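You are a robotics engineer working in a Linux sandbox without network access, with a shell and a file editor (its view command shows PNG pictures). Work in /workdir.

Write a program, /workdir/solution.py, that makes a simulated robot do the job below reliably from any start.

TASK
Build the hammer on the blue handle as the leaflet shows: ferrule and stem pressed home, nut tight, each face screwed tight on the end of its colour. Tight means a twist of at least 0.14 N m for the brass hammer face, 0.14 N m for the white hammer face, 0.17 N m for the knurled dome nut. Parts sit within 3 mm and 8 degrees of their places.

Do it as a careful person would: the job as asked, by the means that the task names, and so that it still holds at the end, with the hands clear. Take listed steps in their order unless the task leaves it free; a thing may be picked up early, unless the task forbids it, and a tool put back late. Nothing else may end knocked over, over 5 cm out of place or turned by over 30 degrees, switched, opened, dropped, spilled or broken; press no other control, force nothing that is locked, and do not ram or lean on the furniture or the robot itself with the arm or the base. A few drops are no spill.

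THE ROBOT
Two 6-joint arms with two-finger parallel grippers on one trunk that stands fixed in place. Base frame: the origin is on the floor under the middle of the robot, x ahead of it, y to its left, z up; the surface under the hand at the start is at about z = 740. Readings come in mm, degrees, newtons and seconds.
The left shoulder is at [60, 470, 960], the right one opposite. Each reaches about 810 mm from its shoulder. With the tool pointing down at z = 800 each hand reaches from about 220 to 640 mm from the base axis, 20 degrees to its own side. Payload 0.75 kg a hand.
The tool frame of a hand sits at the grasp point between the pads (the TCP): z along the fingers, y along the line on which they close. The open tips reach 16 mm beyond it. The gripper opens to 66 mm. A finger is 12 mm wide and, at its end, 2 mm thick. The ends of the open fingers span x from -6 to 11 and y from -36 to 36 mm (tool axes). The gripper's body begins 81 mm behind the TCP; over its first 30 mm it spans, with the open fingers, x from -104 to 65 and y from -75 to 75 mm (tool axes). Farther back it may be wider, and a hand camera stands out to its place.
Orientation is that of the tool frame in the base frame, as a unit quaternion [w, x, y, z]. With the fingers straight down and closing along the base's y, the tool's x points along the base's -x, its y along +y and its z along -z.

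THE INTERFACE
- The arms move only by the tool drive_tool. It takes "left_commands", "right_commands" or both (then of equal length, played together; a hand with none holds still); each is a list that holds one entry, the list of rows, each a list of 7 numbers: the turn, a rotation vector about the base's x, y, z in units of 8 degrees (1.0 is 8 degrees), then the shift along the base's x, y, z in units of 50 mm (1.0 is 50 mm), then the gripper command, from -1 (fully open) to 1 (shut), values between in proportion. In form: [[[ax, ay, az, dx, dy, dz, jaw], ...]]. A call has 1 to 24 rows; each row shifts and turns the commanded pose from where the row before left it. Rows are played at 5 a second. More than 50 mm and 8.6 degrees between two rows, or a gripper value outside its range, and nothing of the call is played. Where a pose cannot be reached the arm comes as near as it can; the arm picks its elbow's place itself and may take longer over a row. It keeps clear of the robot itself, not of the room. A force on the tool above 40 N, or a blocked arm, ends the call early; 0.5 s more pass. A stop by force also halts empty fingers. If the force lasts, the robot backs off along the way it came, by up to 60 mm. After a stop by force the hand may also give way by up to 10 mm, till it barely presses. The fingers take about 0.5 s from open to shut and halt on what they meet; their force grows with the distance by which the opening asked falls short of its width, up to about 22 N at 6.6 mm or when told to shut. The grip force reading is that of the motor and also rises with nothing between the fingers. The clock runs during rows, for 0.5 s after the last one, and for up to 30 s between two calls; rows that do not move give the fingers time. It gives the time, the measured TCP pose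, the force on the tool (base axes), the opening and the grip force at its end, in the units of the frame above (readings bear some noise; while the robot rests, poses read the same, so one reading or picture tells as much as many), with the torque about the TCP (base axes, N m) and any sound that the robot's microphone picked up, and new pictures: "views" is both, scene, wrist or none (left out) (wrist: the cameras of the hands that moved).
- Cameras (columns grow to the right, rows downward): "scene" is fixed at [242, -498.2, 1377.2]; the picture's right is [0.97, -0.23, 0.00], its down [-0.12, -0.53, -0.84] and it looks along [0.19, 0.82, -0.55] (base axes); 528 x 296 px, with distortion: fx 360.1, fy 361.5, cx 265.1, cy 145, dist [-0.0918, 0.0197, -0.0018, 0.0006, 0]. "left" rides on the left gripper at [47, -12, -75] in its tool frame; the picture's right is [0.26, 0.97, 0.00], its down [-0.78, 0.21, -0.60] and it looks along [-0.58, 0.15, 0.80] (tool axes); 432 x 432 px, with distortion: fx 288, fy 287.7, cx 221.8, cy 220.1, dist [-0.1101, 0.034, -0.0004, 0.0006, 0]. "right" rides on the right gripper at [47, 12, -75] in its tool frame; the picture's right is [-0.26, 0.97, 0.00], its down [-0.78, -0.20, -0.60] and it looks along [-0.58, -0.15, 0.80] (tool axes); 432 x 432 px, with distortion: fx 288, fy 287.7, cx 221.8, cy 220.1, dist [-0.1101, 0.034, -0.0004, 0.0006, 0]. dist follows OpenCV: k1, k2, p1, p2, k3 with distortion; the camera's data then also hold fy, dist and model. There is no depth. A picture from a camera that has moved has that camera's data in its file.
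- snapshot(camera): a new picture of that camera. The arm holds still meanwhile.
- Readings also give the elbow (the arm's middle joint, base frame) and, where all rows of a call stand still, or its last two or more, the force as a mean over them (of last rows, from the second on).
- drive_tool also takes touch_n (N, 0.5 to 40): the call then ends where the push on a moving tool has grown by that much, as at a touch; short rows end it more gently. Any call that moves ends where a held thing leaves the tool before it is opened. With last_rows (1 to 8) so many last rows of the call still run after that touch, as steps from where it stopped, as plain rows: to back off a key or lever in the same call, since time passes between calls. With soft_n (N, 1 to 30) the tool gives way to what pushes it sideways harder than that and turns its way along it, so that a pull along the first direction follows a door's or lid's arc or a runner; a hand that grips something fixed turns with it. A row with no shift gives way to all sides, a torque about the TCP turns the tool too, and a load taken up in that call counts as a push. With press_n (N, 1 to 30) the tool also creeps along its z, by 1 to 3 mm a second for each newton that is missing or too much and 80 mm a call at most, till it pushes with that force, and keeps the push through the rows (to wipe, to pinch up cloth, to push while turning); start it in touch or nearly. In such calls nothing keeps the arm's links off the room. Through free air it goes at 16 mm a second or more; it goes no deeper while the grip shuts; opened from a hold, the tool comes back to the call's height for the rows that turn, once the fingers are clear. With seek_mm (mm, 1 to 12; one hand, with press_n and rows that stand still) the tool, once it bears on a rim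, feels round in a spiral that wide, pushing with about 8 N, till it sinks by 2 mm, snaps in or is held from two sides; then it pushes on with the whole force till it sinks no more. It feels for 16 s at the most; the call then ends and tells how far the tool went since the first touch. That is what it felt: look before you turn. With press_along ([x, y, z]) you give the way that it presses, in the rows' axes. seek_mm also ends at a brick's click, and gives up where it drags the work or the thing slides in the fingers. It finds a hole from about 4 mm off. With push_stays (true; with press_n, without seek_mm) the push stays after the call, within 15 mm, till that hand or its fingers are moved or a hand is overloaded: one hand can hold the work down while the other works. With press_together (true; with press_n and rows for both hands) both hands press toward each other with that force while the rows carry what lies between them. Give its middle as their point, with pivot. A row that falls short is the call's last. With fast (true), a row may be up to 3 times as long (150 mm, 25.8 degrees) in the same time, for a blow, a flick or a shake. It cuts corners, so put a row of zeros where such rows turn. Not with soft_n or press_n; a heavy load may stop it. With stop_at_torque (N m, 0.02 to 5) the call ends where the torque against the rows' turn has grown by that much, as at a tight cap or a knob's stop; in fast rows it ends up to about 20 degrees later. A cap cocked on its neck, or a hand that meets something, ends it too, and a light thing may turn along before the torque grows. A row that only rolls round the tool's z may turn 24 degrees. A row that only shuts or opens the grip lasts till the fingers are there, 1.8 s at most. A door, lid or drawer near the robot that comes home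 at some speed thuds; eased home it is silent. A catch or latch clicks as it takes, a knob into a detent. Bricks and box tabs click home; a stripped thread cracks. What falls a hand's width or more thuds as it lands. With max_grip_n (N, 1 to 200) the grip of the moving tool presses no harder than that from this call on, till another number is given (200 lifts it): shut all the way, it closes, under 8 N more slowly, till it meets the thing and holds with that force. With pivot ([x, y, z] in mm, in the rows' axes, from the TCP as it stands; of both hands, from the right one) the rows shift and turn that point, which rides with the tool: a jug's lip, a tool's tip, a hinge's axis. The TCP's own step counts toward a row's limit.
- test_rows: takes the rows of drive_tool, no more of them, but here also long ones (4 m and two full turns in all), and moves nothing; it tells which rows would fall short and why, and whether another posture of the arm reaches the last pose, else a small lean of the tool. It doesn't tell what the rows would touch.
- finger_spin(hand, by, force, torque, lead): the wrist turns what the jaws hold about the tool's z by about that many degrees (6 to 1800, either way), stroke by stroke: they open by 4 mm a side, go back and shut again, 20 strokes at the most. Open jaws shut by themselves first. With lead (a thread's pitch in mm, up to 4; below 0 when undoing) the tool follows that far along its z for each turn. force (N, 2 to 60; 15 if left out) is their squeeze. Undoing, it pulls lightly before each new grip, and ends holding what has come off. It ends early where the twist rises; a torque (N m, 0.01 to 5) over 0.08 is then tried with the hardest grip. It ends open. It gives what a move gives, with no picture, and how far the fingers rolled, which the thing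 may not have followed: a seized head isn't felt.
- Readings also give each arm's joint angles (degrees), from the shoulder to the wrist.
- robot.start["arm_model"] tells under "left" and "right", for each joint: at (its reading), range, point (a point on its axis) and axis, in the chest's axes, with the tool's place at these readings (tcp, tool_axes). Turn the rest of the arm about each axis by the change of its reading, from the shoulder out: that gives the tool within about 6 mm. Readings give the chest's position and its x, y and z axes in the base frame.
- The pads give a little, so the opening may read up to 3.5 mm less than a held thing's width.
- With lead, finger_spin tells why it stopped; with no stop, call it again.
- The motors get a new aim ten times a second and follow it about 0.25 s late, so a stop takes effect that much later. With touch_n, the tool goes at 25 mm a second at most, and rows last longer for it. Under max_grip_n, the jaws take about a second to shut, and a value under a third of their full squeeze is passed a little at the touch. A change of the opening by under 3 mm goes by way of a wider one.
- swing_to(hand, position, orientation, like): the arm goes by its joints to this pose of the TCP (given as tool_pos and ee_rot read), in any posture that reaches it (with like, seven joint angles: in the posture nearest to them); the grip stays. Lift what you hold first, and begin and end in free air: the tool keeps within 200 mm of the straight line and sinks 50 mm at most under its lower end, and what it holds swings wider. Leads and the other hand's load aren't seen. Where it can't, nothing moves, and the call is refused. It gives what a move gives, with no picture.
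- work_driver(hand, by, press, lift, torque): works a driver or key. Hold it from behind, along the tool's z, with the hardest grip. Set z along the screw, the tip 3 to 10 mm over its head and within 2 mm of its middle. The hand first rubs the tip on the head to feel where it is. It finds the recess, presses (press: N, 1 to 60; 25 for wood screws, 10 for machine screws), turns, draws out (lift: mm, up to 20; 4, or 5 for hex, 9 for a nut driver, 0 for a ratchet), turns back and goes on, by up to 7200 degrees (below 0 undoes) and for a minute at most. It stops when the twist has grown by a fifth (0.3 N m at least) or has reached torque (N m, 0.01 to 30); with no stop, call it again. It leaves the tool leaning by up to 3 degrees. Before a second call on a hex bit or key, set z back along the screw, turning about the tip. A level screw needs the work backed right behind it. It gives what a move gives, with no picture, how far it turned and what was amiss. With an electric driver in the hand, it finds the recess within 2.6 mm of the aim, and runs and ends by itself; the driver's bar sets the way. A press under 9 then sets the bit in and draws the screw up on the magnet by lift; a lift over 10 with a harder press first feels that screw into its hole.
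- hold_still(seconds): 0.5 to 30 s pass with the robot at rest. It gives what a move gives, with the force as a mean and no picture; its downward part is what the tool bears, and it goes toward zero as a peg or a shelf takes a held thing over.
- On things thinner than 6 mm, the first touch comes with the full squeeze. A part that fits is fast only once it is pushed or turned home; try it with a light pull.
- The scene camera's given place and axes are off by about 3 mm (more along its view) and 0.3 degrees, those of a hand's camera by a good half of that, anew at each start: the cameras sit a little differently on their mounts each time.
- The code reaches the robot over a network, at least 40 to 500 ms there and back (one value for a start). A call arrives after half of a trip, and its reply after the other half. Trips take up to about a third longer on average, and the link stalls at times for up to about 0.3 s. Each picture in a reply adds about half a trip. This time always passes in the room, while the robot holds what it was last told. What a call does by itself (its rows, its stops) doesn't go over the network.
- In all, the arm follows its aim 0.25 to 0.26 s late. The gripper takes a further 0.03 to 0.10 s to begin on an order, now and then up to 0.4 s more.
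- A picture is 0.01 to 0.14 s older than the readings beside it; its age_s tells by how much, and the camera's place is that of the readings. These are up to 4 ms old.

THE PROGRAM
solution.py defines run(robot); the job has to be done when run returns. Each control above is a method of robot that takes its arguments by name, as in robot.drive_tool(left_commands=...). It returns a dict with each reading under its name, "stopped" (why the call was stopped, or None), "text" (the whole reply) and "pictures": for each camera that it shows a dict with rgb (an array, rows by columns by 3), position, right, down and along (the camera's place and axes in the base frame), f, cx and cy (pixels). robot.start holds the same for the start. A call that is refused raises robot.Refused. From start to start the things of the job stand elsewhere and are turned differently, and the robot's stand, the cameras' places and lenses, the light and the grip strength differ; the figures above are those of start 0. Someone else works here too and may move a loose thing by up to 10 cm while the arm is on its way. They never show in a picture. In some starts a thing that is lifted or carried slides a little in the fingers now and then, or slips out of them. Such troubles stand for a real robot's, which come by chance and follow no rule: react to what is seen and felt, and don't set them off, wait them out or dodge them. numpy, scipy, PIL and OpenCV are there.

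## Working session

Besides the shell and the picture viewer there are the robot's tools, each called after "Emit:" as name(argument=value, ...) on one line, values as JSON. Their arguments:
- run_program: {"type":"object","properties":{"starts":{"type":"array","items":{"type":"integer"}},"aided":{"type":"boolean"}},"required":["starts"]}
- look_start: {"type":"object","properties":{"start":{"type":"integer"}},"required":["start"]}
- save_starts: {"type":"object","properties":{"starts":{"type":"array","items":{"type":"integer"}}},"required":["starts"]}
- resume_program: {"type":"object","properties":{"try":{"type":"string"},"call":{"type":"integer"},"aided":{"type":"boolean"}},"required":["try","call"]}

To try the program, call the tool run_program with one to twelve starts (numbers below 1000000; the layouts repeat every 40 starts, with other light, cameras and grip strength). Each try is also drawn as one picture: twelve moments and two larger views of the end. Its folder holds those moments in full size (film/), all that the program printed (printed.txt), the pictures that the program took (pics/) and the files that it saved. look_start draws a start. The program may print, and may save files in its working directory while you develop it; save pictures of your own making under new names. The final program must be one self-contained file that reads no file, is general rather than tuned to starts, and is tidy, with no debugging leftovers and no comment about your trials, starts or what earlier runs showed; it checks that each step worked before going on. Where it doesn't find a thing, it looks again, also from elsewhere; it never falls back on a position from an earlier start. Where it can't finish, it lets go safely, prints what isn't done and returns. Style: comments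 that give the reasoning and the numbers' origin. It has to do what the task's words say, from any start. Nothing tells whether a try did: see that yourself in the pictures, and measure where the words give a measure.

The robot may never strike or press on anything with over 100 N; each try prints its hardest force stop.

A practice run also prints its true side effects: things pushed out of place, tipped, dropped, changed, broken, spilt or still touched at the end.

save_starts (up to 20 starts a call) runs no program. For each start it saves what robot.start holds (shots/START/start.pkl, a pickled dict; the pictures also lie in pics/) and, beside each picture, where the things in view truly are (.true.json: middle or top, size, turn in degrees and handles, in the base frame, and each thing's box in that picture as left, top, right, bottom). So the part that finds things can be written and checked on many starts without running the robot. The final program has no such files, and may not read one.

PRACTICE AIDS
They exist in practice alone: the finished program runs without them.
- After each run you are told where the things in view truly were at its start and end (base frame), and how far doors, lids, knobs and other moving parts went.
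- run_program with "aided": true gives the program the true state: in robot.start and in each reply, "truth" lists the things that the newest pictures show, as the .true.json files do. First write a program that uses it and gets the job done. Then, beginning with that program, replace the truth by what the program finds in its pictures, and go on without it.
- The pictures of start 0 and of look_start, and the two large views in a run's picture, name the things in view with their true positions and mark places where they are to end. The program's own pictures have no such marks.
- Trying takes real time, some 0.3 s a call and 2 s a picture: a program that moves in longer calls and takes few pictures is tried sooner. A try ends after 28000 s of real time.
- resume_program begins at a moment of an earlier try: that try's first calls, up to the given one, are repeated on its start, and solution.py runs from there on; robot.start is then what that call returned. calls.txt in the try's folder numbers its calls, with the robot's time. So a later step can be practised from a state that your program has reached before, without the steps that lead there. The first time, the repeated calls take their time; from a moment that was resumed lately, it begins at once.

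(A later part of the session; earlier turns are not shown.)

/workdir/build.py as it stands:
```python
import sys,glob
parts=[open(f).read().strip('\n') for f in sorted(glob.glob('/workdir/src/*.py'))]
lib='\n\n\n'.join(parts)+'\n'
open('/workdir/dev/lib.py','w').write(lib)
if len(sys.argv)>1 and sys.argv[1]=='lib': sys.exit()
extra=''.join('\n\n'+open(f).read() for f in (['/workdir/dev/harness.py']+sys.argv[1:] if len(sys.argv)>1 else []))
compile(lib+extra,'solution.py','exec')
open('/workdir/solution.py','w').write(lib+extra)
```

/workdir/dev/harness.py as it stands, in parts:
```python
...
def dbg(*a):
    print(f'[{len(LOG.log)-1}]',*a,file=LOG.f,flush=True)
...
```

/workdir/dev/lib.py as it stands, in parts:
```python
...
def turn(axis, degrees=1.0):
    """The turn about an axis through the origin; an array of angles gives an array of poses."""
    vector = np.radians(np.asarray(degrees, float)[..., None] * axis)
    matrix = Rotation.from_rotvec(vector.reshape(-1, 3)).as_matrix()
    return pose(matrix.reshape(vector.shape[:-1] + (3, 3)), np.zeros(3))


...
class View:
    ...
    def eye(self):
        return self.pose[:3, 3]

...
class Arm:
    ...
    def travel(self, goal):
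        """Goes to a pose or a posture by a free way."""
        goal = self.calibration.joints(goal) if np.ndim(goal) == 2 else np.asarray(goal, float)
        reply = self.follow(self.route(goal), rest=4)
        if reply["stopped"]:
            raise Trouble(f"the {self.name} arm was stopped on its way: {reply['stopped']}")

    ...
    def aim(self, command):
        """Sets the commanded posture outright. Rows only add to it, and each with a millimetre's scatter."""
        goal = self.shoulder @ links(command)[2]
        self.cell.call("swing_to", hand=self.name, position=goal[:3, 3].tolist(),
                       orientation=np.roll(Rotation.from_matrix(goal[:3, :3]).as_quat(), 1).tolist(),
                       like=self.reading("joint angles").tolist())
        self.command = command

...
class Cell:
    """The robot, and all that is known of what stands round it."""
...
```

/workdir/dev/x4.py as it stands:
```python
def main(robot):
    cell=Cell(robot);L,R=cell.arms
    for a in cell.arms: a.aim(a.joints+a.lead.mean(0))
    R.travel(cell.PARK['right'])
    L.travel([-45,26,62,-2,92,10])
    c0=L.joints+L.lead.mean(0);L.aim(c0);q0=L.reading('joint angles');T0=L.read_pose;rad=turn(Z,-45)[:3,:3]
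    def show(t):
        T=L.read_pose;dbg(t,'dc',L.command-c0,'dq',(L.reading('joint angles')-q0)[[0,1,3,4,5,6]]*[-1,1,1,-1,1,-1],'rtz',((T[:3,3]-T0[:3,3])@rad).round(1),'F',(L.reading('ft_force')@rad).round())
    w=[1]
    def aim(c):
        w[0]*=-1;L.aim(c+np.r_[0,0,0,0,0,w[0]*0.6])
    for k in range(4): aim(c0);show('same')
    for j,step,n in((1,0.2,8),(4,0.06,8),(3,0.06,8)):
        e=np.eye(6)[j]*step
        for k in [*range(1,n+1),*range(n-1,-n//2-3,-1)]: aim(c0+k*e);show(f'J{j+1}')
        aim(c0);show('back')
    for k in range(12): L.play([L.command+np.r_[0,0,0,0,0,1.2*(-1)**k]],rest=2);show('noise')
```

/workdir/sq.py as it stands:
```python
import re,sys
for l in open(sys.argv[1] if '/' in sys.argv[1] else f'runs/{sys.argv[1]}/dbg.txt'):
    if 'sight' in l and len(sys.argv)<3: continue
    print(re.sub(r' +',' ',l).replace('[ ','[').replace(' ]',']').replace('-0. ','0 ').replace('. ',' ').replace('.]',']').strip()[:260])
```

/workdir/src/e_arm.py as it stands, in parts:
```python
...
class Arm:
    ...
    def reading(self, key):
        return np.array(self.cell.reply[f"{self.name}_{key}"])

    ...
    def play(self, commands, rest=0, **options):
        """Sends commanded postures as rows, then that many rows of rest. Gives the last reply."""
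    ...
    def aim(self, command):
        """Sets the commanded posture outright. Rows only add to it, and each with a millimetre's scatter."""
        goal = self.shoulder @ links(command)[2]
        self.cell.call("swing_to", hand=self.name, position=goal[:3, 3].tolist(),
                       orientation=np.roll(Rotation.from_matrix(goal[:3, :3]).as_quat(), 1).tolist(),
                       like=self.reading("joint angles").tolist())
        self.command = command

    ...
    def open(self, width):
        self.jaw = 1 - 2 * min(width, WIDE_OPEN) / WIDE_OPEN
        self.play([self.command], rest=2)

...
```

```bash
cd /workdir && python3 sq.py 015_start21 | cut -d' ' -f2-
```

```text
same dc [0 0 0 0 0 -0.6] dq [0 0 0 0 0 -0] rtz [0.1 0.1 0.1] F [-14 0 -5]
same dc [0 0 0 0 0 0.6] dq [0 0 -0.1 0 0 0.2] rtz [0.2 0.1 0.5] F [-12 -1 -5]
same dc [0 0 0 0 0 -0.6] dq [0 0.1 -0.1 0 0 -0.3] rtz [0.4 0.3 0.5] F [-8 0 -2]
same dc [0 0 0 0 0 0.6] dq [0 0.1 -0.2 0 -0.2 0.4] rtz [1.1 0.4 0.5] F [-2 -1 -0]
J2 dc [0 0.2 0 0 0 -0.6] dq [0 0.2 -0.2 0 0 -0.1] rtz [0.6 0.3 -0.1] F [-11 0 -4]
J2 dc [0 0.4 0 0 0 0.6] dq [0 0.2 -0.2 0 -0.4 0.2] rtz [2.1 0.4 0] F [-3 -1 0]
J2 dc [0 0.6 0 0 0 -0.6] dq [0 0.5 -0.2 0 -0.2 -0.2] rtz [1.3 0.5 -2.6] F [-8 1 -2]
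J2 dc [0 0.8 0 0 0 0.6] dq [0 0.6 -0.2 0 -0.2 -0] rtz [1.7 0.4 -3.8] F [-6 0 -1]
J2 dc [0 1 0 0 0 -0.6] dq [0 0.8 -0.2 0 -0.1 -0.3] rtz [1.8 0.4 -5.3] F [-5 -1 -1]
J2 dc [0 1.2 0 0 0 0.6] dq [0 1 -0.2 0 -0.2 0.4] rtz [2.2 0.6 -6.9] F [-6 0 0]
J2 dc [0 1.4 0 0 0 -0.6] dq [0 1 -0.2 0 -0.4 -0.1] rtz [3 0.4 -7.4] F [-1 0 2]
J2 dc [0 1.6 0 0 0 0.6] dq [0 1.3 -0.2 0 -0.3 0.2] rtz [2.6 0.5 -9.9] F [-6 0 -1]
J2 dc [0 1.4 0 0 0 -0.6] dq [0 1.4 -0.2 0 -0.1 0.1] rtz [2 0.6 -10.4] F [-12 -1 -3]
J2 dc [0 1.2 0 0 0 0.6] dq [0 1.4 -0.2 0 -0.2 0.3] rtz [2.3 0.5 -10.4] F [-3 0 -2]
J2 dc [0 1 0 0 0 -0.6] dq [0 1.4 -0.2 0 0 -0.2] rtz [2.2 0.8 -10.4] F [-9 0 -3]
J2 dc [0 0.8 0 0 0 0.6] dq [0 1.4 -0.3 0 -0.3 -0] rtz [3 0.5 -10.1] F [2 0 0]
J2 dc [0 0.6 0 0 0 -0.6] dq [0 1.4 -0.3 0 -0.2 -0.1] rtz [3 0.5 -10] F [5 0 -0]
J2 dc [0 0.4 0 0 0 0.6] dq [0 1.4 -0.3 0 -0.1 0.2] rtz [2.7 0.6 -9.9] F [0 0 -3]
J2 dc [0 0.2 0 0 0 -0.6] dq [0.1 1.4 -0.3 0.1 -0.3 0.1] rtz [3.3 0.6 -9.7] F [10 -1 0]
J2 dc [0 0 0 0 0 0.6] dq [0.1 1.2 -0.3 0.1 -0.4 0.3] rtz [3.1 0.7 -8.1] F [12 -1 2]
J2 dc [0 -0.2 0 0 0 -0.6] dq [0.1 1 -0.3 0.1 -0.5 -0.3] rtz [3.4 1.1 -6.3] F [10 0 1]
J2 dc [0 -0.4 0 0 0 0.6] dq [0.1 0.6 -0.2 0.1 -0.5 0.4] rtz [3 0.8 -3.8] F [12 -1 2]
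J2 dc [0 -0.6 0 0 0 -0.6] dq [0.1 0.6 -0.2 0.1 0.1 -0.2] rtz [0.6 1.1 -3.7] F [-3 0 -4]
J2 dc [0 -0.8 0 0 0 0.6] dq [0.1 0.5 -0.2 0.1 -0.2 -0.1] rtz [2 1.3 -2.9] F [8 0 -0]
J2 dc [0 -1 0 0 0 -0.6] dq [0.1 0.4 -0.2 0.2 0 -0.3] rtz [1.3 1.1 -2] F [5 1 -2]
J2 dc [0 -1.2 0 0 0 0.6] dq [0.1 0.2 -0.3 0.2 -0.1 0.3] rtz [1.6 1.3 0.2] F [5 0 -2]
back dc [0 0 0 0 0 -0.6] dq [0.1 0.1 -0.3 0.2 -0.4 -0.4] rtz [2.3 1.6 0.5] F [4 1 2]
J5 dc [0 0 0 0 0.06 0.6] dq [0.1 0.1 -0.2 0.2 -0.1 0.3] rtz [1.1 1.6 0.4] F [-6 0 -2]
J5 dc [0 0 0 0 0.12 -0.6] dq [0.1 0.2 -0.2 0.2 -0.4 -0.3] rtz [2.2 1.3 0.2] F [7 0 3]
J5 dc [0 0 0 0 0.18 0.6] dq [0.1 0.2 -0.2 0.2 0 0.2] rtz [0.6 1.6 0.1] F [-5 0 -2]
J5 dc [0 0 0 0 0.24 -0.6] dq [0.1 0.2 -0.2 0.2 0 -0] rtz [0.6 1.6 0.1] F [-4 1 -2]
J5 dc [0 0 0 0 0.3 0.6] dq [0.1 0.2 -0.2 0.2 0.4 -0] rtz [-0.6 1.4 0.3] F [-14 0 -4]
J5 dc [0 0 0 0 0.36 -0.6] dq [0.1 0.2 -0.3 0.2 0.3 -0.2] rtz [0.1 1.4 0.4] F [-1 0 1]
J5 dc [0 0 0 0 0.42 0.6] dq [0.1 0.2 -0.3 0.2 0 -0] rtz [1.1 1.5 0.6] F [6 -1 4]
J5 dc [0 0 0 0 0.48 -0.6] dq [0.1 0.2 -0.3 0.3 0.3 -0.2] rtz [-0.2 1.6 0.2] F [-4 0 -2]
J5 dc [0 0 0 0 0.42 0.6] dq [0.1 0.2 -0.3 0.3 0.3 -0.1] rtz [-0.2 1.6 0.3] F [-7 -1 -2]
J5 dc [0 0 0 0 0.36 -0.6] dq [0 0.2 -0.3 0.3 0.3 -0.1] rtz [-0.2 1.6 0.3] F [-5 0 -1]
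J5 dc [0 0 0 0 0.3 0.6] dq [0 0.2 -0.3 0.3 0.3 -0] rtz [-0.1 1.7 0.3] F [-7 0 -3]
J5 dc [0 0 0 0 0.24 -0.6] dq [0 0.2 -0.3 0.3 0.3 -0.2] rtz [-0.1 1.6 0.3] F [-4 0 -1]
J5 dc [0 0 0 0 0.18 0.6] dq [0 0.2 -0.3 0.3 0.3 -0] rtz [-0.1 1.6 0.4] F [-6 0 -2]
J5 dc [0 0 0 0 0.12 -0.6] dq [0 0.2 -0.4 0.3 0.4 -0.2] rtz [0.1 1.6 0.6] F [-13 1 -4]
J5 dc [0 0 0 0 0.06 0.6] dq [0 0.2 -0.4 0.3 -0.4 -0] rtz [2.9 1.5 0.6] F [5 -1 3]
J5 dc [0 0 0 0 0 -0.6] dq [0 0.2 -0.4 0.3 0 -0.1] rtz [1.3 1.6 0.5] F [-6 0 -0]
J5 dc [0 0 0 0 -0.06 0.6] dq [0 0.2 -0.4 0.3 -0.2 0.3] rtz [2.3 1.6 0.4] F [3 -1 2]
J5 dc [0 0 0 0 -0.12 -0.6] dq [0 0.2 -0.4 0.3 -0.3 -0.2] rtz [2.5 1.6 0.3] F [0 1 0]
J5 dc [0 0 0 0 -0.18 0.6] dq [0 0.2 -0.4 0.3 -0.2 0.3] rtz [2.1 1.6 0.3] F [-6 -1 -1]
J5 dc [0 0 0 0 -0.24 -0.6] dq [0 0.2 -0.4 0.3 -0.2 -0.3] rtz [2.3 1.6 0.3] F [-4 0 -0]
J5 dc [0 0 0 0 -0.3 0.6] dq [0 0.2 -0.4 0.3 -0.2 0.3] rtz [2.3 1.6 0.3] F [-6 -1 -2]
J5 dc [0 0 0 0 -0.36 -0.6] dq [0 0.3 -0.4 0.3 -0.3 -0.3] rtz [2.6 1.6 0.4] F [-4 -1 -2]
back dc [0 0 0 0 0 0.6] dq [0 0.3 -0.4 0.3 -0.2 0.3] rtz [2.2 1.6 0.3] F [-2 0 1]
J4 dc [0 0 0 0.06 0 -0.6] dq [0 0.3 -0.4 0.3 -0.3 -0.3] rtz [2.8 1.6 0.3] F [5 0 3]
J4 dc [0 0 0 0.12 0 0.6] dq [0 0.3 -0.4 0.3 -0.1 0.3] rtz [2.1 1.6 0.2] F [2 0 0]
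J4 dc [0 0 0 0.18 0 -0.6] dq [0 0.3 -0.4 0.3 -0.4 -0.3] rtz [2.8 1.6 0.4] F [5 -1 2]
J4 dc [0 0 0 0.24 0 0.6] dq [0 0.3 -0.4 0.3 -0.2 0.4] rtz [2.1 1.6 0.3] F [2 0 2]
J4 dc [0 0 0 0.3 0 -0.6] dq [0.1 0.3 -0.4 0.3 -0.4 -0.1] rtz [2.7 1.7 0.3] F [4 1 3]
J4 dc [0 0 0 0.36 0 0.6] dq [0.1 0.3 -0.4 0.3 0 0.2] rtz [1.3 1.7 0.1] F [-4 0 -3]
J4 dc [0 0 0 0.42 0 -0.6] dq [0.1 0.3 -0.4 0.3 0 -0.2] rtz [1.4 1.7 0.1] F [-4 1 -1]
J4 dc [0 0 0 0.48 0 0.6] dq [0.1 0.3 -0.4 0.8 0 0.2] rtz [1.4 3.4 0] F [-7 0 -2]
J4 dc [0 0 0 0.42 0 -0.6] dq [0.1 0.3 -0.4 0.8 -0.2 -0.3] rtz [2.1 3.5 0] F [4 1 2]
J4 dc [0 0 0 0.36 0 0.6] dq [0.1 0.3 -0.4 0.5 -0.3 0.4] rtz [2.5 2.4 0.1] F [3 0 2]
J4 dc [0 0 0 0.3 0 -0.6] dq [0.1 0.3 -0.4 0.5 0 -0.2] rtz [1.3 2.3 -0.1] F [-4 0 -1]
J4 dc [0 0 0 0.24 0 0.6] dq [0.1 0.3 -0.4 0.5 -0.1 0.3] rtz [1.6 2.2 -0.1] F [0 -1 0]
J4 dc [0 0 0 0.18 0 -0.6] dq [0.1 0.3 -0.4 0.5 -0.4 -0.3] rtz [2.6 2.3 -0.2] F [4 0 2]
J4 dc [0 0 0 0.12 0 0.6] dq [0.1 0.3 -0.4 0.5 0 0.3] rtz [1.3 2.3 -0.4] F [-5 0 -2]
J4 dc [0 0 0 0.06 0 -0.6] dq [0.1 0.3 -0.4 0.3 0 -0.3] rtz [1.3 1.7 0] F [-5 -1 -1]
J4 dc [0 0 0 0 0 0.6] dq [0.1 0.3 -0.4 0.3 0 0.2] rtz [1.3 1.8 0] F [-6 0 -2]
J4 dc [0 0 0 -0.06 0 -0.6] dq [0.1 0.3 -0.4 0.3 -0.1 -0] rtz [1.8 1.8 0] F [2 0 2]
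J4 dc [0 0 0 -0.12 0 0.6] dq [0.1 0.3 -0.4 0 -0.3 0.2] rtz [2.4 0.7 0] F [4 0 1]
J4 dc [0 0 0 -0.18 0 -0.6] dq [0.1 0.3 -0.2 0 -0.2 -0.4] rtz [1.6 0.4 -1] F [-5 0 -2]
J4 dc [0 0 0 -0.24 0 0.6] dq [0.1 0.3 -0.3 0 0.1 0.2] rtz [0.8 0.5 -1] F [-10 0 -3]
J4 dc [0 0 0 -0.3 0 -0.6] dq [0.1 0.3 -0.3 0 -0.5 -0] rtz [2.8 0.6 -0.8] F [8 0 4]
J4 dc [0 0 0 -0.36 0 0.6] dq [0.1 0.3 -0.3 0 0.1 -0] rtz [0.5 0.6 -0.7] F [-8 0 -3]
back dc [0 0 0 0 0 -0.6] dq [0.1 0.3 -0.3 0 -0.5 -0] rtz [3 0.5 -0.9] F [9 0 4]
noise dc [0 0 0 0 0 0.6] dq [0.1 0.3 -0.3 0 0.1 0.2] rtz [0.8 0.6 -1] F [-8 -1 -3]
noise dc [0 0 0 0 0 -0.6] dq [0.1 0.3 -0.3 0 0 -0.3] rtz [1.1 0.6 -0.9] F [-8 0 -3]
noise dc [0 0 0 0 0 0.6] dq [0.1 0.3 -0.3 0 0.1 0.4] rtz [1 0.7 -0.8] F [-6 0 -2]
noise dc [0 0 0 0 0 -0.6] dq [0.1 0.3 -0.3 0 0.1 -0.1] rtz [1 0.7 -0.7] F [-7 0 -3]
noise dc [0 0 0 0 0 0.6] dq [0.1 0.3 -0.4 0 0.1 0.1] rtz [1.1 0.8 -0.7] F [-5 -1 -3]
noise dc [0 0 0 0 0 -0.6] dq [0.1 0.4 -0.4 0 0.1 -0] rtz [1.2 0.8 -0.6] F [-3 0 -1]
noise dc [0 0 0 0 0 0.6] dq [0.1 0.4 -0.4 0 0.1 0.2] rtz [1.3 0.8 -0.6] F [-4 0 -1]
noise dc [0 0 0 0 0 -0.6] dq [0.1 0.4 -0.4 0 0.1 -0] rtz [1.1 0.8 -0.5] F [-8 0 -4]
noise dc [0 0 0 0 0 0.6] dq [0.1 0.4 -0.5 0 0.2 0.2] rtz [0.9 0.9 -0.3] F [-8 -1 -4]
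noise dc [0 0 0 0 0 -0.6] dq [0.1 0.4 -0.3 0 0 -0.1] rtz [1.3 0.9 -1.2] F [-5 0 -2]
noise dc [0 0 0 0 0 0.6] dq [0.1 0.4 -0.3 0 0 -0.1] rtz [1.6 0.8 -1.2] F [-9 0 -4]
noise dc [0 0 0 0 0 -0.6] dq [0.1 0.4 -0.4 0 0 -0.1] rtz [1.5 0.9 -1.1] F [-7 0 -3]
```

```bash
cd /workdir && python3 - <<'E'
s=open('src/e_arm.py').read()
s=s.replace('''like=self.reading("joint angles").tolist())''','''like=np.insert(command * (-1, 1, 1, -1, 1, -1), 2, 0).tolist())''')
open('src/e_arm.py','w').write(s)
s=open('dev/x4.py').read()
s=s.replace("w[0]*0.6","0").replace("for k in range(12): L.play([L.command+np.r_[0,0,0,0,0,1.2*(-1)**k]],rest=2);show('noise')","").replace("(1,0.2,8),(4,0.06,8),(3,0.06,8)","(1,0.2,6),(4,0.06,6),(3,0.06,6)")
open('dev/x4.py','w').write(s)
E
python3 build.py dev/x4.py
```

```text
(no output)
```

Emit:
run_program(starts=[21], aided=true)

```text
start 21: the program ran to its end; ended at 68 s after 63 calls; force stops 0; side effects: none; picture: runs/016_start21/film.png
truly, at the start (base frame, mm): copper neck sleeve middle [299.0, 323.0, 771.0], turned 120.0 degrees; black hammer head middle [427.0, -30.0, 775.0], turned 107.0 degrees; hammer ferrule middle [363.0, 14.0, 760.0], turned 17.0 degrees; steel hammer stem middle [379.0, 248.0, 806.0], turned -43.0 degrees; knurled dome nut middle [469.0, 90.0, 763.0], turned -26.0 degrees; brass hammer face middle [289.0, 122.0, 763.0], turned -101.0 degrees; white hammer face middle [396.0, 196.0, 763.0], turned 157.0 degrees; drilled hammer handle middle [385.0, 105.0, 833.0], turned -90.0 degrees; steel holding block middle [385.0, 105.0, 772.0], turned -90.0 degrees; hammer parts board middle [375.0, 105.0, 761.0], turned -90.0 degrees; orange tin lid middle [300.0, -198.0, 747.0], turned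 -90.0 degrees; orange tin lid middle [390.0, -198.0, 747.0], turned -90.0 degrees; small wax tin middle [300.0, -285.0, 758.0], turned -90.0 degrees; hammer leaflet middle [636.0, 88.0, 875.0], turned -93.0 degrees; small wax tin middle [390.0, -285.0, 758.0], turned -90.0 degrees; yellow duster middle [342.0, 537.0, 761.0], its own corners [[388.0, 429.0, 741.0], [382.0, 508.0, 741.0], [291.0, 626.0, 743.0], [341.0, 446.0, 750.0]], 19% lying open
truly, at the end (base frame, mm): copper neck sleeve middle [299.0, 323.0, 771.0], turned 120.0 degrees; black hammer head middle [427.0, -30.0, 775.0], turned 107.0 degrees; hammer ferrule middle [363.0, 14.0, 760.0], turned 17.0 degrees; steel hammer stem middle [379.0, 248.0, 806.0], turned -43.0 degrees; knurled dome nut middle [469.0, 90.0, 763.0], turned -26.0 degrees; brass hammer face middle [289.0, 122.0, 763.0], turned -101.0 degrees; white hammer face middle [396.0, 196.0, 763.0], turned 157.0 degrees; drilled hammer handle middle [385.0, 105.0, 833.0], turned -90.0 degrees; steel holding block middle [385.0, 105.0, 772.0], turned -90.0 degrees; hammer parts board middle [375.0, 105.0, 761.0], turned -90.0 degrees; hammer leaflet middle [636.0, 88.0, 875.0], turned -93.0 degrees; polish bottle middle [390.0, -365.0, 783.0], turned -90.0 degrees; brown polish stand middle [490.0, -306.0, 755.0], turned -90.0 degrees; small wax tin middle [390.0, -285.0, 758.0], turned -90.0 degrees; polish bottle middle [300.0, -365.0, 783.0], turned -90.0 degrees; small wax tin middle [300.0, -285.0, 758.0], turned -90.0 degrees
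calls 64 real 44 cpu 2
```

```bash
cd /workdir && python3 sq.py 016_start21 | cut -d' ' -f2-
```

```text
same dc [0 0 0 0 0 0] dq [0 0.1 -0.1 0 0 -0] rtz [0.1 0.1 0.3] F [-13 0 -4]
same dc [0 0 0 0 0 0] dq [0 0.1 -0.1 0 0 -0] rtz [0.2 0.1 0.3] F [-11 0 -4]
same dc [0 0 0 0 0 0] dq [0 0.1 -0.1 0 0 -0] rtz [0.4 0.1 0.4] F [-11 -1 -4]
same dc [0 0 0 0 0 0] dq [0 0.1 -0.2 0 0 -0] rtz [0.4 0.1 0.5] F [-11 0 -4]
J2 dc [0 0.2 0 0 0 0] dq [0 0.1 -0.2 0 0 -0] rtz [0.6 0.2 0.6] F [-8 0 -1]
J2 dc [0 0.4 0 0 0 0] dq [0 0.2 -0.2 0 -0.3 -0] rtz [1.4 0.4 0] F [-6 0 0]
J2 dc [0 0.6 0 0 0 0] dq [0 0.4 -0.2 0 -0.3 -0] rtz [1.9 0.5 -1.8] F [-7 0 -1]
J2 dc [0 0.8 0 0 0 0] dq [0 0.9 -0.2 0 0.1 -0] rtz [1.1 0.2 -6.4] F [-13 0 -5]
J2 dc [0 1 0 0 0 0] dq [0 1 -0.3 0 0 -0] rtz [1.6 0.3 -6.3] F [-8 -1 -1]
J2 dc [0 1.2 0 0 0 0] dq [0 1.1 -0.3 0 -0.2 -0] rtz [2.5 0.3 -6.9] F [-7 -1 -1]
J2 dc [0 1 0 0 0 0] dq [0 1.1 -0.3 0 0.2 -0] rtz [1.1 0.6 -7.4] F [-14 0 -4]
J2 dc [0 0.8 0 0 0 0] dq [0 1.1 -0.4 0 -0.2 -0] rtz [3 0.3 -7.1] F [2 0 1]
J2 dc [0 0.6 0 0 0 0] dq [0 1.1 -0.4 0 0.1 -0] rtz [2 0.3 -6.9] F [-6 -1 -3]
J2 dc [0 0.4 0 0 0 0] dq [0 1.1 -0.4 0 0.1 -0] rtz [2.3 0.3 -6.8] F [-2 -1 -2]
J2 dc [0 0.2 0 0 0 0] dq [0 1.1 -0.4 0 0.1 -0] rtz [2.1 0.3 -6.7] F [0 1 -1]
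J2 dc [0 0 0 0 0 0] dq [0 1.1 -0.5 0 -0.2 -0] rtz [3.1 0.4 -6.7] F [13 0 2]
J2 dc [0 -0.2 0 0 0 0] dq [0 1.1 -0.4 0 -0.1 -0] rtz [2.7 0.4 -6.6] F [7 -1 -2]
J2 dc [0 -0.4 0 0 0 0] dq [0 1 -0.5 0.1 0 -0] rtz [2.4 0.6 -5.3] F [9 -1 0]
J2 dc [0 -0.6 0 0 0 0] dq [0 0.9 -0.5 0.1 0.1 -0] rtz [2 0.6 -4.4] F [7 0 -2]
J2 dc [0 -0.8 0 0 0 0] dq [0 0.5 -0.5 0.1 -0.1 -0] rtz [2.5 0.4 -1.5] F [11 -1 2]
J2 dc [0 -1 0 0 0 0] dq [0 0.4 -0.5 0.1 0 -0] rtz [2 0.4 -0.7] F [3 0 -3]
back dc [0 0 0 0 0 0] dq [0 0.4 -0.5 0.1 0 -0] rtz [1.8 0.5 -0.6] F [-2 -1 -0]
J5 dc [0 0 0 0 0.06 0] dq [0 0.4 -0.5 0.1 0 -0] rtz [1.8 0.5 -0.6] F [-2 0 -1]
J5 dc [0 0 0 0 0.12 0] dq [0 0.4 -0.5 0.1 0 -0] rtz [1.8 0.4 -0.6] F [1 0 0]
J5 dc [0 0 0 0 0.18 0] dq [0 0.4 -0.5 0.1 0 -0] rtz [1.8 0.4 -0.6] F [2 0 2]
J5 dc [0 0 0 0 0.24 0] dq [0 0.4 -0.5 0.1 0 -0] rtz [1.8 0.4 -0.6] F [1 0 1]
J5 dc [0 0 0 0 0.3 0] dq [0 0.4 -0.4 0.1 0.4 -0] rtz [0.4 0.7 -0.5] F [-7 0 -2]
J5 dc [0 0 0 0 0.36 0] dq [0 0.4 -0.5 0.1 0.5 -0] rtz [0.1 0.7 -0.5] F [-6 0 -3]
J5 dc [0 0 0 0 0.3 0] dq [0 0.4 -0.5 0.1 0.5 -0] rtz [0.2 0.8 -0.4] F [-5 0 -3]
J5 dc [0 0 0 0 0.24 0] dq [0 0.4 -0.5 0.1 0.5 -0] rtz [0.3 0.7 -0.3] F [-5 1 -2]
J5 dc [0 0 0 0 0.18 0] dq [0 0.4 -0.5 0.1 0.5 -0] rtz [0.4 0.8 -0.3] F [-5 0 -2]
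J5 dc [0 0 0 0 0.12 0] dq [0 0.4 -0.5 0.1 0 -0] rtz [2.2 0.8 -0.3] F [6 0 3]
J5 dc [0 0 0 0 0.06 0] dq [0 0.4 -0.5 0.1 -0.1 -0] rtz [2.3 0.8 -0.4] F [7 0 2]
J5 dc [0 0 0 0 0 0] dq [0 0.4 -0.5 0.1 -0.1 -0] rtz [2.2 0.8 -0.5] F [-2 0 -1]
J5 dc [0 0 0 0 -0.06 0] dq [0 0.4 -0.5 0.1 -0.1 -0] rtz [2.2 0.8 -0.5] F [-2 -1 -1]
J5 dc [0 0 0 0 -0.12 0] dq [0 0.4 -0.5 0.1 -0.1 -0] rtz [2.2 0.8 -0.4] F [-1 0 -0]
J5 dc [0 0 0 0 -0.18 0] dq [0 0.4 -0.5 0.1 -0.1 -0] rtz [2.2 0.8 -0.4] F [-3 0 -1]
J5 dc [0 0 0 0 -0.24 0] dq [0 0.4 -0.5 0.1 0.1 -0] rtz [1.7 0.8 -0.4] F [-10 -1 -4]
J5 dc [0 0 0 0 -0.3 0] dq [0 0.4 -0.5 0.1 0.1 -0] rtz [1.8 0.8 -0.3] F [-10 1 -3]
back dc [0 0 0 0 0 0] dq [0 0.4 -0.6 0.1 0.1 -0] rtz [2 0.8 -0.2] F [2 0 1]
J4 dc [0 0 0 0.06 0 0] dq [0 0.4 -0.6 0.1 0.1 -0] rtz [2 0.8 -0.2] F [2 0 1]
J4 dc [0 0 0 0.12 0 0] dq [0 0.4 -0.6 0.1 0.1 -0] rtz [2 0.8 -0.2] F [1 0 1]
J4 dc [0 0 0 0.18 0 0] dq [0 0.4 -0.6 0.2 0.1 -0] rtz [2 0.8 -0.2] F [1 0 1]
J4 dc [0 0 0 0.24 0 0] dq [0 0.4 -0.6 0.2 0.1 -0] rtz [1.9 0.9 -0.2] F [2 -1 -0]
J4 dc [0 0 0 0.3 0 0] dq [0 0.4 -0.5 0.2 0.1 -0] rtz [1.9 0.9 -0.2] F [1 0 1]
J4 dc [0 0 0 0.36 0 0] dq [0 0.4 -0.5 0.6 0 -0] rtz [1.8 2.3 -0.3] F [-1 0 -1]
J4 dc [0 0 0 0.3 0 0] dq [0 0.4 -0.5 0.7 0.1 -0] rtz [1.8 2.4 -0.3] F [-1 0 -0]
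J4 dc [0 0 0 0.24 0 0] dq [0 0.4 -0.6 0.7 0.1 -0] rtz [1.8 2.3 -0.3] F [-2 1 -1]
J4 dc [0 0 0 0.18 0 0] dq [0 0.4 -0.6 0.4 0.1 -0] rtz [2 1.7 -0.3] F [0 -1 1]
J4 dc [0 0 0 0.12 0 0] dq [0 0.4 -0.6 0.4 0.1 -0] rtz [2 1.7 -0.3] F [0 0 -1]
J4 dc [0 0 0 0.06 0 0] dq [0 0.4 -0.6 0.4 0 -0] rtz [2 1.7 -0.3] F [1 0 1]
J4 dc [0 0 0 0 0 0] dq [0 0.4 -0.6 0.4 0 -0] rtz [2 1.7 -0.4] F [0 0 0]
J4 dc [0 0 0 -0.06 0 0] dq [0 0.4 -0.6 0.4 0 -0] rtz [1.9 1.6 -0.4] F [0 -1 -0]
J4 dc [0 0 0 -0.12 0 0] dq [0 0.4 -0.6 0.3 0 -0] rtz [1.9 1.6 -0.4] F [0 0 1]
J4 dc [0 0 0 -0.18 0 0] dq [0 0.4 -0.6 0.3 0 -0] rtz [1.9 1.6 -0.4] F [-1 0 -0]
J4 dc [0 0 0 -0.24 0 0] dq [0 0.4 -0.6 0 0 -0] rtz [2.2 0.2 -0.2] F [1 0 0]
J4 dc [0 0 0 -0.3 0 0] dq [0 0.4 -0.6 0 0 -0] rtz [2.2 0.2 -0.2] F [1 0 -1]
back dc [0 0 0 0 0 0] dq [0 0.4 -0.6 0 0 -0] rtz [2.2 0.2 -0.2] F [0 0 -1]
```

```bash
cd /workdir && python3 sq.py 011_start0 | grep 'roll\|rep' | cut -d' ' -f2-; cat > dev/x4.py <<'E'
def main(robot):
    cell=Cell(robot);L,R=cell.arms
    for a in cell.arms: a.aim(a.joints+a.lead.mean(0))
    R.travel(cell.PARK['right'])
    L.travel([-45,26,62,-2,92,10])
    c0=L.joints+L.lead.mean(0);L.aim(c0);q0=L.reading('joint angles');T0=L.read_pose;rad=turn(Z,-45)[:3,:3]
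    def show(t):
        T=L.read_pose;dbg(t,'dc',(L.command-c0)[3:5],'dq',(L.reading('joint angles')-q0)[[0,1,3,4,5,6]]*[-1,1,1,-1,1,-1],'rtz',((T[:3,3]-T0[:3,3])@rad).round(1),'F',(L.reading('ft_force')@rad).round())
    e6=np.eye(6)[5]
    for wig in (0,3):
      for j,step,n in((4,0.06,7),(3,0.06,7)):
        e=np.eye(6)[j]*step
        for k in [*range(1,n+1),*range(n-1,-5,-1)]: c=c0+k*e;L.play([c,c+wig*e6,c],rest=1);show(f'w{wig} J{j+1}')
    for k in range(8): L.play([c0-2.2]*4+[c0-2.2+2.2*j/4 for j in range(5)]+[c0+3*e6,c0],rest=2);show('rep')
E
python3 build.py dev/x4.py
```

```text
rep is [-0.78 -2.99 4.62 0.09 0.6 -0.16] lead [0.3 -0.82 0.56 0.08 -0.35 0.45] F [0.8 -1.7 3.5]
rep is [1.52 -3.45 7.57 0.03 1.11 -0.16] lead [0.37 -0.68 -0.24 0.02 -0.18 0.52] F [-6.3 5.2 -0.3]
rep is [1.35 -1.34 7.37 -0.06 0.54 0.06] lead [0.17 -0.18 -1.1 -0.06 0.74 0.11] F [-0.4 -1.4 3.7]
rep is [0.24 -2.77 6.59 0.3 0.52 -0.16] lead [0.19 -0.46 -0.44 0.3 0.38 0.34] F [-0.7 -1.7 2.1]
rep is [-0.54 -0.91 6.91 0.13 0.71 -0.16] lead [0.05 -0.86 0.2 0.12 -0.05 0.21] F [-0.2 -0.4 2.2]
rep is [0.54 -2.25 6.09 0.14 1.07 -0.05] lead [0.2 -0.91 0.44 0.13 -0.6 0.24] F [0 -1.2 2.6]
rep is [1.76 -1.09 10.36 0.01 1.37 0.2] lead [0.12 -0.89 -0.43 0 -0.06 -0.09] F [0.6 -0.6 1.6]
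rep is [-1.27 -3.31 7.33 0.38 0.74 -0.05] lead [0.22 -1.1 0.54 0.38 -0.18 0.27] F [1.2 -2 3.5]
rep is [0.95 -3.07 8.78 0.29 1.14 0.05] lead [0.23 -0.88 -0.13 0.28 -0.13 0.17] F [-7.3 4.3 -0.8]
rep is [-1.79 -3.14 6.54 -0.15 0.94 0.06] lead [0.4 -1.44 1.3 -0.16 -0.79 0.34] F [-0.3 -1.6 2.8]
rep is [0.34 -0.99 7.79 -0.05 0.9 -0.16] lead [0.13 -0.81 -0.07 -0.05 -0.02 0.28] F [-3.6 2.7 1.3]
rep is [-0.23 -3.87 4.31 0.22 0.31 -0.05] lead [0.34 -0.37 -0.16 0.22 0.23 0.39] F [0.1 -0.2 2]
rep is [1.18 -2.2 9.57 0.29 1.14 -0.05] lead [0.13 -0.82 -0.39 0.28 0.07 0.18] F [-6.2 3.9 -1]
rep is [-1.45 -3.96 6.34 0.15 0.46 -0.16] lead [0.38 -0.87 0.32 0.15 0.09 0.53] F [0.2 -1.6 2.5]
roll is [5.58 -9.23 8.74 -0.54 0.77 -0.23] lead [1.14 0.98 -3.41 -0.43 1.64 1.47] F [-10.7 8.3 -2.5]
roll is [4.89 -9 8.79 -0.76 0.68 -0.05] lead [1.19 0.94 -3.36 -0.65 1.74 1.34] F [-7.8 5.6 -1.6]
roll is [4.9 -9.64 8.69 -0.47 0.65 0.09] lead [1.14 1.01 -3.46 -0.38 1.78 1.15] F [-5.5 3.5 0.2]
roll is [4.43 -9.27 7.75 -0.55 0.89 0.07] lead [1.14 0.73 -2.81 -0.49 1.19 1.15] F [-11.4 7.6 -2.1]
roll is [3.7 -8.64 7.8 -0.73 0.83 -0.32] lead [1.14 0.65 -2.68 -0.67 1.25 1.54] F [-5.5 3.5 -0.5]
roll is [3.4 -9.26 7.76 -0.58 0.73 -0.29] lead [1.15 0.7 -2.77 -0.53 1.36 1.52] F [-6.2 3.9 -0.4]
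roll is [3.57 -9.27 7.91 -0.48 0.79 -0.41] lead [1.11 0.74 -2.85 -0.45 1.36 1.6] F [-8.8 6.3 -0.8]
roll is [2.87 -9.52 8.14 -0.46 0.72 -0.07] lead [1.13 0.68 -2.79 -0.43 1.43 1.28] F [-6.8 4 -0.6]
roll is [3.49 -9.56 8.14 -0.32 0.88 -0.13] lead [1.08 0.72 -2.86 -0.34 1.28 1.29] F [-10.6 7.5 -1.4]
roll is [1.93 -8.41 8.18 -0.72 0.41 -0.29] lead [1.1 0.8 -3 -0.64 1.9 1.47] F [1.1 -0.7 0.8]
roll is [1.94 -8.96 8.19 -0.49 0.51 -0.14] lead [1.07 0.75 -2.91 -0.45 1.73 1.3] F [2.2 -2.8 2]
roll is [1.84 -9.08 8.2 -0.33 0.66 -0.36] lead [1.04 0.61 -2.68 -0.34 1.46 1.48] F [-4 3.7 -0.4]
```

Emit:
run_program(starts=[21], aided=true)

```text
start 21: the program ran to its end; ended at 152 s after 85 calls; force stops 0; side effects: none; picture: runs/017_start21/film.png
truly, at the start (base frame, mm): copper neck sleeve middle [299.0, 323.0, 771.0], turned 120.0 degrees; black hammer head middle [427.0, -30.0, 775.0], turned 107.0 degrees; hammer ferrule middle [363.0, 14.0, 760.0], turned 17.0 degrees; steel hammer stem middle [379.0, 248.0, 806.0], turned -43.0 degrees; knurled dome nut middle [469.0, 90.0, 763.0], turned -26.0 degrees; brass hammer face middle [289.0, 122.0, 763.0], turned -101.0 degrees; white hammer face middle [396.0, 196.0, 763.0], turned 157.0 degrees; drilled hammer handle middle [385.0, 105.0, 833.0], turned -90.0 degrees; steel holding block middle [385.0, 105.0, 772.0], turned -90.0 degrees; hammer parts board middle [375.0, 105.0, 761.0], turned -90.0 degrees; orange tin lid middle [300.0, -198.0, 747.0], turned -90.0 degrees; orange tin lid middle [390.0, -198.0, 747.0], turned -90.0 degrees; small wax tin middle [300.0, -285.0, 758.0], turned -90.0 degrees; hammer leaflet middle [636.0, 88.0, 875.0], turned -93.0 degrees; small wax tin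 middle [390.0, -285.0, 758.0], turned -90.0 degrees; yellow duster middle [342.0, 537.0, 761.0], its own corners [[388.0, 429.0, 741.0], [382.0, 508.0, 741.0], [291.0, 626.0, 743.0], [341.0, 446.0, 750.0]], 19% lying open
truly, at the end (base frame, mm): copper neck sleeve middle [299.0, 323.0, 771.0], turned 120.0 degrees; black hammer head middle [427.0, -30.0, 775.0], turned 107.0 degrees; hammer ferrule middle [363.0, 14.0, 760.0], turned 17.0 degrees; steel hammer stem middle [379.0, 248.0, 806.0], turned -43.0 degrees; knurled dome nut middle [469.0, 90.0, 763.0], turned -26.0 degrees; brass hammer face middle [289.0, 122.0, 763.0], turned -101.0 degrees; white hammer face middle [396.0, 196.0, 763.0], turned 157.0 degrees; drilled hammer handle middle [385.0, 105.0, 833.0], turned -90.0 degrees; steel holding block middle [385.0, 105.0, 772.0], turned -90.0 degrees; hammer parts board middle [375.0, 105.0, 761.0], turned -90.0 degrees; hammer leaflet middle [636.0, 88.0, 875.0], turned -93.0 degrees; polish bottle middle [390.0, -365.0, 783.0], turned -90.0 degrees; brown polish stand middle [490.0, -306.0, 755.0], turned -90.0 degrees; small wax tin middle [390.0, -285.0, 758.0], turned -90.0 degrees; polish bottle middle [300.0, -365.0, 783.0], turned -90.0 degrees; small wax tin middle [300.0, -285.0, 758.0], turned -90.0 degrees
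calls 86 real 94 cpu 1
```

```bash
cd /workdir && python3 sq.py 017_start21 | cut -d' ' -f2-
```

```text
w0 J5 dc [0 0.06] dq [0 0 0 0 0.2 -0] rtz [-0.4 0 0.1] F [-7 0 -3]
w0 J5 dc [0 0.12] dq [0 0 0 0.1 0.2 -0] rtz [-0.4 0.1 0.3] F [-7 1 -3]
w0 J5 dc [0 0.18] dq [0 0 -0.1 0.1 0.2 -0] rtz [-0.2 0.1 0.4] F [-6 0 -3]
w0 J5 dc [0 0.24] dq [0 0 -0.1 0.1 0.2 -0] rtz [-0.1 0.1 0.4] F [0 0 -0]
w0 J5 dc [0 0.3] dq [0 0 -0.3 0.1 0.9 -0] rtz [-2 0.3 1.6] F [-12 0 -5]
w0 J5 dc [0 0.36] dq [0 0 -0.4 0.1 1 -0] rtz [-1.8 0.3 1.8] F [-11 0 -4]
w0 J5 dc [0 0.42] dq [0 0 -0.4 0.1 1 -0] rtz [-1.7 0.3 1.9] F [-10 -1 -3]
w0 J5 dc [0 0.36] dq [0 0 -0.5 0.1 1 -0] rtz [-1.6 0.3 2] F [-9 0 -4]
w0 J5 dc [0 0.3] dq [0 0.1 -0.5 0.1 1 -0] rtz [-1.4 0.3 2.1] F [-8 0 -3]
w0 J5 dc [0 0.24] dq [0 0.1 -0.6 0.1 1 -0] rtz [-1.3 0.3 2.1] F [-6 0 -3]
w0 J5 dc [0 0.18] dq [0 0.2 -0.6 0.1 0.9 -0] rtz [-0.8 0.1 1.8] F [-13 0 -5]
w0 J5 dc [0 0.12] dq [0 0.2 -0.7 0.1 0.9 -0] rtz [-0.5 0.1 1.9] F [-11 0 -4]
w0 J5 dc [0 0.06] dq [0 0.2 -0.7 0.1 0.9 -0] rtz [-0.4 0.1 2] F [-10 0 -4]
w0 J5 dc [0 0] dq [0 0.2 -0.8 0.1 0.8 -0] rtz [0.4 0.2 2.2] F [-1 0 0]
w0 J5 dc [0 -0.06] dq [0 0.2 -0.8 0.1 0.5 -0] rtz [1.1 0.1 1.8] F [2 -1 2]
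w0 J5 dc [0 -0.12] dq [0 0.3 -0.7 0.1 0.2 -0] rtz [2 0.3 1.6] F [6 0 3]
w0 J5 dc [0 -0.18] dq [0 0.3 -0.7 0.1 0.2 -0] rtz [1.8 0.3 1.4] F [6 0 2]
w0 J5 dc [0 -0.24] dq [0 0.2 -0.6 0.1 0.2 -0] rtz [1.7 0.4 1.2] F [5 1 3]
w0 J4 dc [0.06 0] dq [0 0.2 -0.6 0.1 0.2 -0] rtz [1.8 0.4 0.9] F [5 0 2]
w0 J4 dc [0.12 0] dq [0 0.2 -0.6 0.1 0.2 -0] rtz [1.7 0.4 0.8] F [4 0 2]
w0 J4 dc [0.18 0] dq [0 0.2 -0.6 0.1 0.2 -0] rtz [1.6 0.4 0.7] F [3 0 1]
w0 J4 dc [0.24 0] dq [0 0.2 -0.6 0.1 0.2 -0] rtz [1.5 0.5 0.7] F [3 1 1]
w0 J4 dc [0.3 0] dq [0 0.2 -0.5 0.6 0.1 -0] rtz [1.7 2.3 0.6] F [8 0 2]
w0 J4 dc [0.36 0] dq [0 0.2 -0.5 0.6 0.1 -0] rtz [1.6 2.2 0.5] F [6 1 2]
w0 J4 dc [0.42 0] dq [0 0.2 -0.5 0.6 0.1 -0] rtz [1.6 2.3 0.4] F [5 0 3]
w0 J4 dc [0.36 0] dq [0 0.2 -0.4 0.6 0.1 -0] rtz [1.6 2.2 0.3] F [7 0 3]
w0 J4 dc [0.3 0] dq [0 0.2 -0.4 0.6 0.1 -0] rtz [1.5 2.2 0.2] F [6 1 2]
w0 J4 dc [0.24 0] dq [0 0.2 -0.4 0.6 0.1 -0] rtz [1.4 2.1 0.1] F [6 1 2]
w0 J4 dc [0.18 0] dq [0 0.2 -0.3 0.6 0 -0.1] rtz [1.6 2.1 0.2] F [8 -1 3]
w0 J4 dc [0.12 0] dq [0 0.2 -0.3 0.6 0 -0.1] rtz [1.5 2.1 0.1] F [7 1 3]
w0 J4 dc [0.06 0] dq [0 0.2 -0.3 0.3 -0.1 -0] rtz [1.8 0.9 0.1] F [9 -1 4]
w0 J4 dc [0 0] dq [0 0.2 -0.2 0.3 -0.1 -0] rtz [1.6 0.9 -0.1] F [8 -1 2]
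w0 J4 dc [-0.06 0] dq [0 0.2 -0.2 0.3 -0.2 -0] rtz [1.5 0.9 -0.2] F [7 0 3]
w0 J4 dc [-0.12 0] dq [0 0.1 -0.2 0.3 -0.2 -0] rtz [1.4 0.8 -0.2] F [3 0 -0]
w0 J4 dc [-0.18 0] dq [0 0.1 -0.1 0.3 -0.1 -0] rtz [1.4 0.8 -0.2] F [4 1 1]
w0 J4 dc [-0.24 0] dq [0 0.1 -0.2 0 0.5 -0] rtz [-0.7 -0.4 -0.5] F [-6 -1 -3]
w3 J5 dc [0 0.06] dq [0 0.1 -0.2 0 0.4 0.5] rtz [-0.3 -0.4 -0.4] F [-2 0 -2]
w3 J5 dc [0 0.12] dq [0 0.1 -0.3 0 0.4 0.5] rtz [-0.1 -0.4 0.6] F [1 0 1]
w3 J5 dc [0 0.18] dq [0 0.1 -0.3 0 0.2 0.4] rtz [0.4 -0.3 0.2] F [7 -1 3]
w3 J5 dc [0 0.24] dq [0 0.1 -0.2 0 0.3 0.7] rtz [0.1 -0.2 0.1] F [2 0 0]
w3 J5 dc [0 0.3] dq [0 0.1 -0.2 0 0.5 0.4] rtz [-0.8 0 0.1] F [-1 0 -1]
w3 J5 dc [0 0.36] dq [0 0.1 -0.4 0 0.9 0.4] rtz [-1.6 0 0.6] F [-6 1 -2]
w3 J5 dc [0 0.42] dq [0 0.1 -0.4 0 1 0.4] rtz [-1.8 0.1 0.7] F [-6 1 -3]
w3 J5 dc [0 0.36] dq [0 0.1 -0.6 0 1.1 0.5] rtz [-1.6 -0.1 2] F [-12 0 -6]
w3 J5 dc [0 0.3] dq [0 0.2 -0.6 0 0.8 0.4] rtz [-0.2 0.2 1.9] F [-2 -1 0]
w3 J5 dc [0 0.24] dq [0 0.2 -0.6 0 0.7 0.7] rtz [0 0.3 1.8] F [0 0 2]
w3 J5 dc [0 0.18] dq [0 0.2 -0.6 0 0.7 0.6] rtz [-0.1 0.3 1.6] F [-3 0 -2]
w3 J5 dc [0 0.12] dq [0 0.2 -0.6 0 0.4 0.3] rtz [1.1 0.1 1.6] F [7 0 3]
w3 J5 dc [0 0.06] dq [0 0.2 -0.5 0 0.5 0.5] rtz [0.2 0.4 0.9] F [2 0 2]
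w3 J5 dc [0 0] dq [0 0.2 -0.5 0 0.6 0.6] rtz [-0.2 0.4 0.9] F [-6 1 -3]
w3 J5 dc [0 -0.06] dq [0 0.2 -0.4 0 0.2 0.3] rtz [0.9 0.4 0.6] F [-3 -1 -1]
w3 J5 dc [0 -0.12] dq [0 0.2 -0.4 0 0.2 0.7] rtz [1.1 0.4 0.6] F [2 0 2]
w3 J5 dc [0 -0.18] dq [0 0.2 -0.4 0 0.2 0.4] rtz [1.1 0.4 0.6] F [1 0 1]
w3 J5 dc [0 -0.24] dq [0 0.2 -0.4 0 0.1 0.6] rtz [1.3 0.4 0.6] F [1 0 0]
w3 J4 dc [0.06 0] dq [0 0.2 -0.3 0 0 0.6] rtz [1.8 0.5 0.1] F [9 0 4]
w3 J4 dc [0.12 0] dq [0 0.2 -0.3 0 0 0.7] rtz [1.5 0.5 0] F [7 0 2]
w3 J4 dc [0.18 0] dq [0 0.2 -0.3 0.4 0.1 0.6] rtz [1.1 1.9 -0.2] F [6 -1 2]
w3 J4 dc [0.24 0] dq [0 0.1 -0.3 0.4 0.1 0.5] rtz [0.8 2 -0.2] F [6 0 2]
w3 J4 dc [0.3 0] dq [0 0.1 -0.2 0.4 0.1 0.5] rtz [0.8 2.1 -0.2] F [-3 0 -2]
w3 J4 dc [0.36 0] dq [0 0.1 -0.3 0.5 0.3 0.3] rtz [0.2 2.1 0] F [-2 1 -1]
w3 J4 dc [0.42 0] dq [0 0.1 -0.3 0.5 0.3 0.4] rtz [0.3 2.1 0] F [1 -1 1]
w3 J4 dc [0.36 0] dq [0 0.1 -0.3 0.5 0.3 0.5] rtz [0.1 2.1 0.1] F [-3 0 -1]
w3 J4 dc [0.3 0] dq [0 0.1 -0.3 0.5 0.1 0.3] rtz [1.1 2.2 0.2] F [6 1 2]
w3 J4 dc [0.24 0] dq [0 0.1 -0.2 0.5 0.4 0.5] rtz [-0.2 2.1 0.1] F [-7 0 -3]
w3 J4 dc [0.18 0] dq [0 0.1 -0.2 0.5 -0.1 0.6] rtz [1.3 1.9 -0.2] F [9 0 3]
w3 J4 dc [0.12 0] dq [0 0.1 -0.2 0.2 0.5 0.3] rtz [-0.7 1 -0.1] F [-8 0 -4]
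w3 J4 dc [0.06 0] dq [0 0.1 -0.1 0.2 -0.2 0.6] rtz [1.3 1.1 -0.5] F [7 0 2]
w3 J4 dc [0 0] dq [0 0.1 0.2 0.2 -0.3 0.3] rtz [0.6 1.1 -2.1] F [8 0 3]
w3 J4 dc [-0.06 0] dq [0 0.1 0.2 -0.1 0.1 0.8] rtz [-0.7 0.1 -1.8] F [-5 0 -3]
w3 J4 dc [-0.12 0] dq [0 0.1 0.1 -0.1 0.1 0.4] rtz [-0.7 0.1 -1.6] F [-1 1 -1]
w3 J4 dc [-0.18 0] dq [0 0.1 0.1 -0.1 0.1 0.5] rtz [-0.7 0.1 -1.5] F [-5 1 -3]
w3 J4 dc [-0.24 0] dq [0 0.1 -0.1 -0.1 0.5 0.6] rtz [-1.2 0.2 -0.3] F [-11 0 -4]
rep dc [0 0] dq [0 -0.3 -0.6 0.1 0.3 0.6] rtz [0.6 0.4 6] F [0 0 2]
rep dc [0 0] dq [-0.2 -0.5 -0.5 0 0.2 0.6] rtz [0.8 -1.8 6.7] F [2 -1 3]
rep dc [0 0] dq [0 -0.5 -0.3 0 0.1 0.5] rtz [0.2 -0.5 5.7] F [-2 0 1]
rep dc [0 0] dq [-0.2 -0.4 -0.6 0.1 0.3 0.8] rtz [0.6 -1.3 6.1] F [3 -1 4]
rep dc [0 0] dq [-0.2 -0.4 -0.6 0.1 0.1 0.5] rtz [1.3 -1.2 6.4] F [1 0 4]
rep dc [0 0] dq [-0.2 -0.4 -0.2 0.1 -0.1 0.5] rtz [0.6 -1.1 4.6] F [-1 -1 1]
rep dc [0 0] dq [-0.1 -0.4 -0.4 0 0.3 0.5] rtz [0.4 -1.1 5.5] F [-2 0 0]
rep dc [0 0] dq [-0.1 -0.3 -0.3 0.1 -0.1 0.6] rtz [1.1 -0.5 4] F [5 0 3]
```

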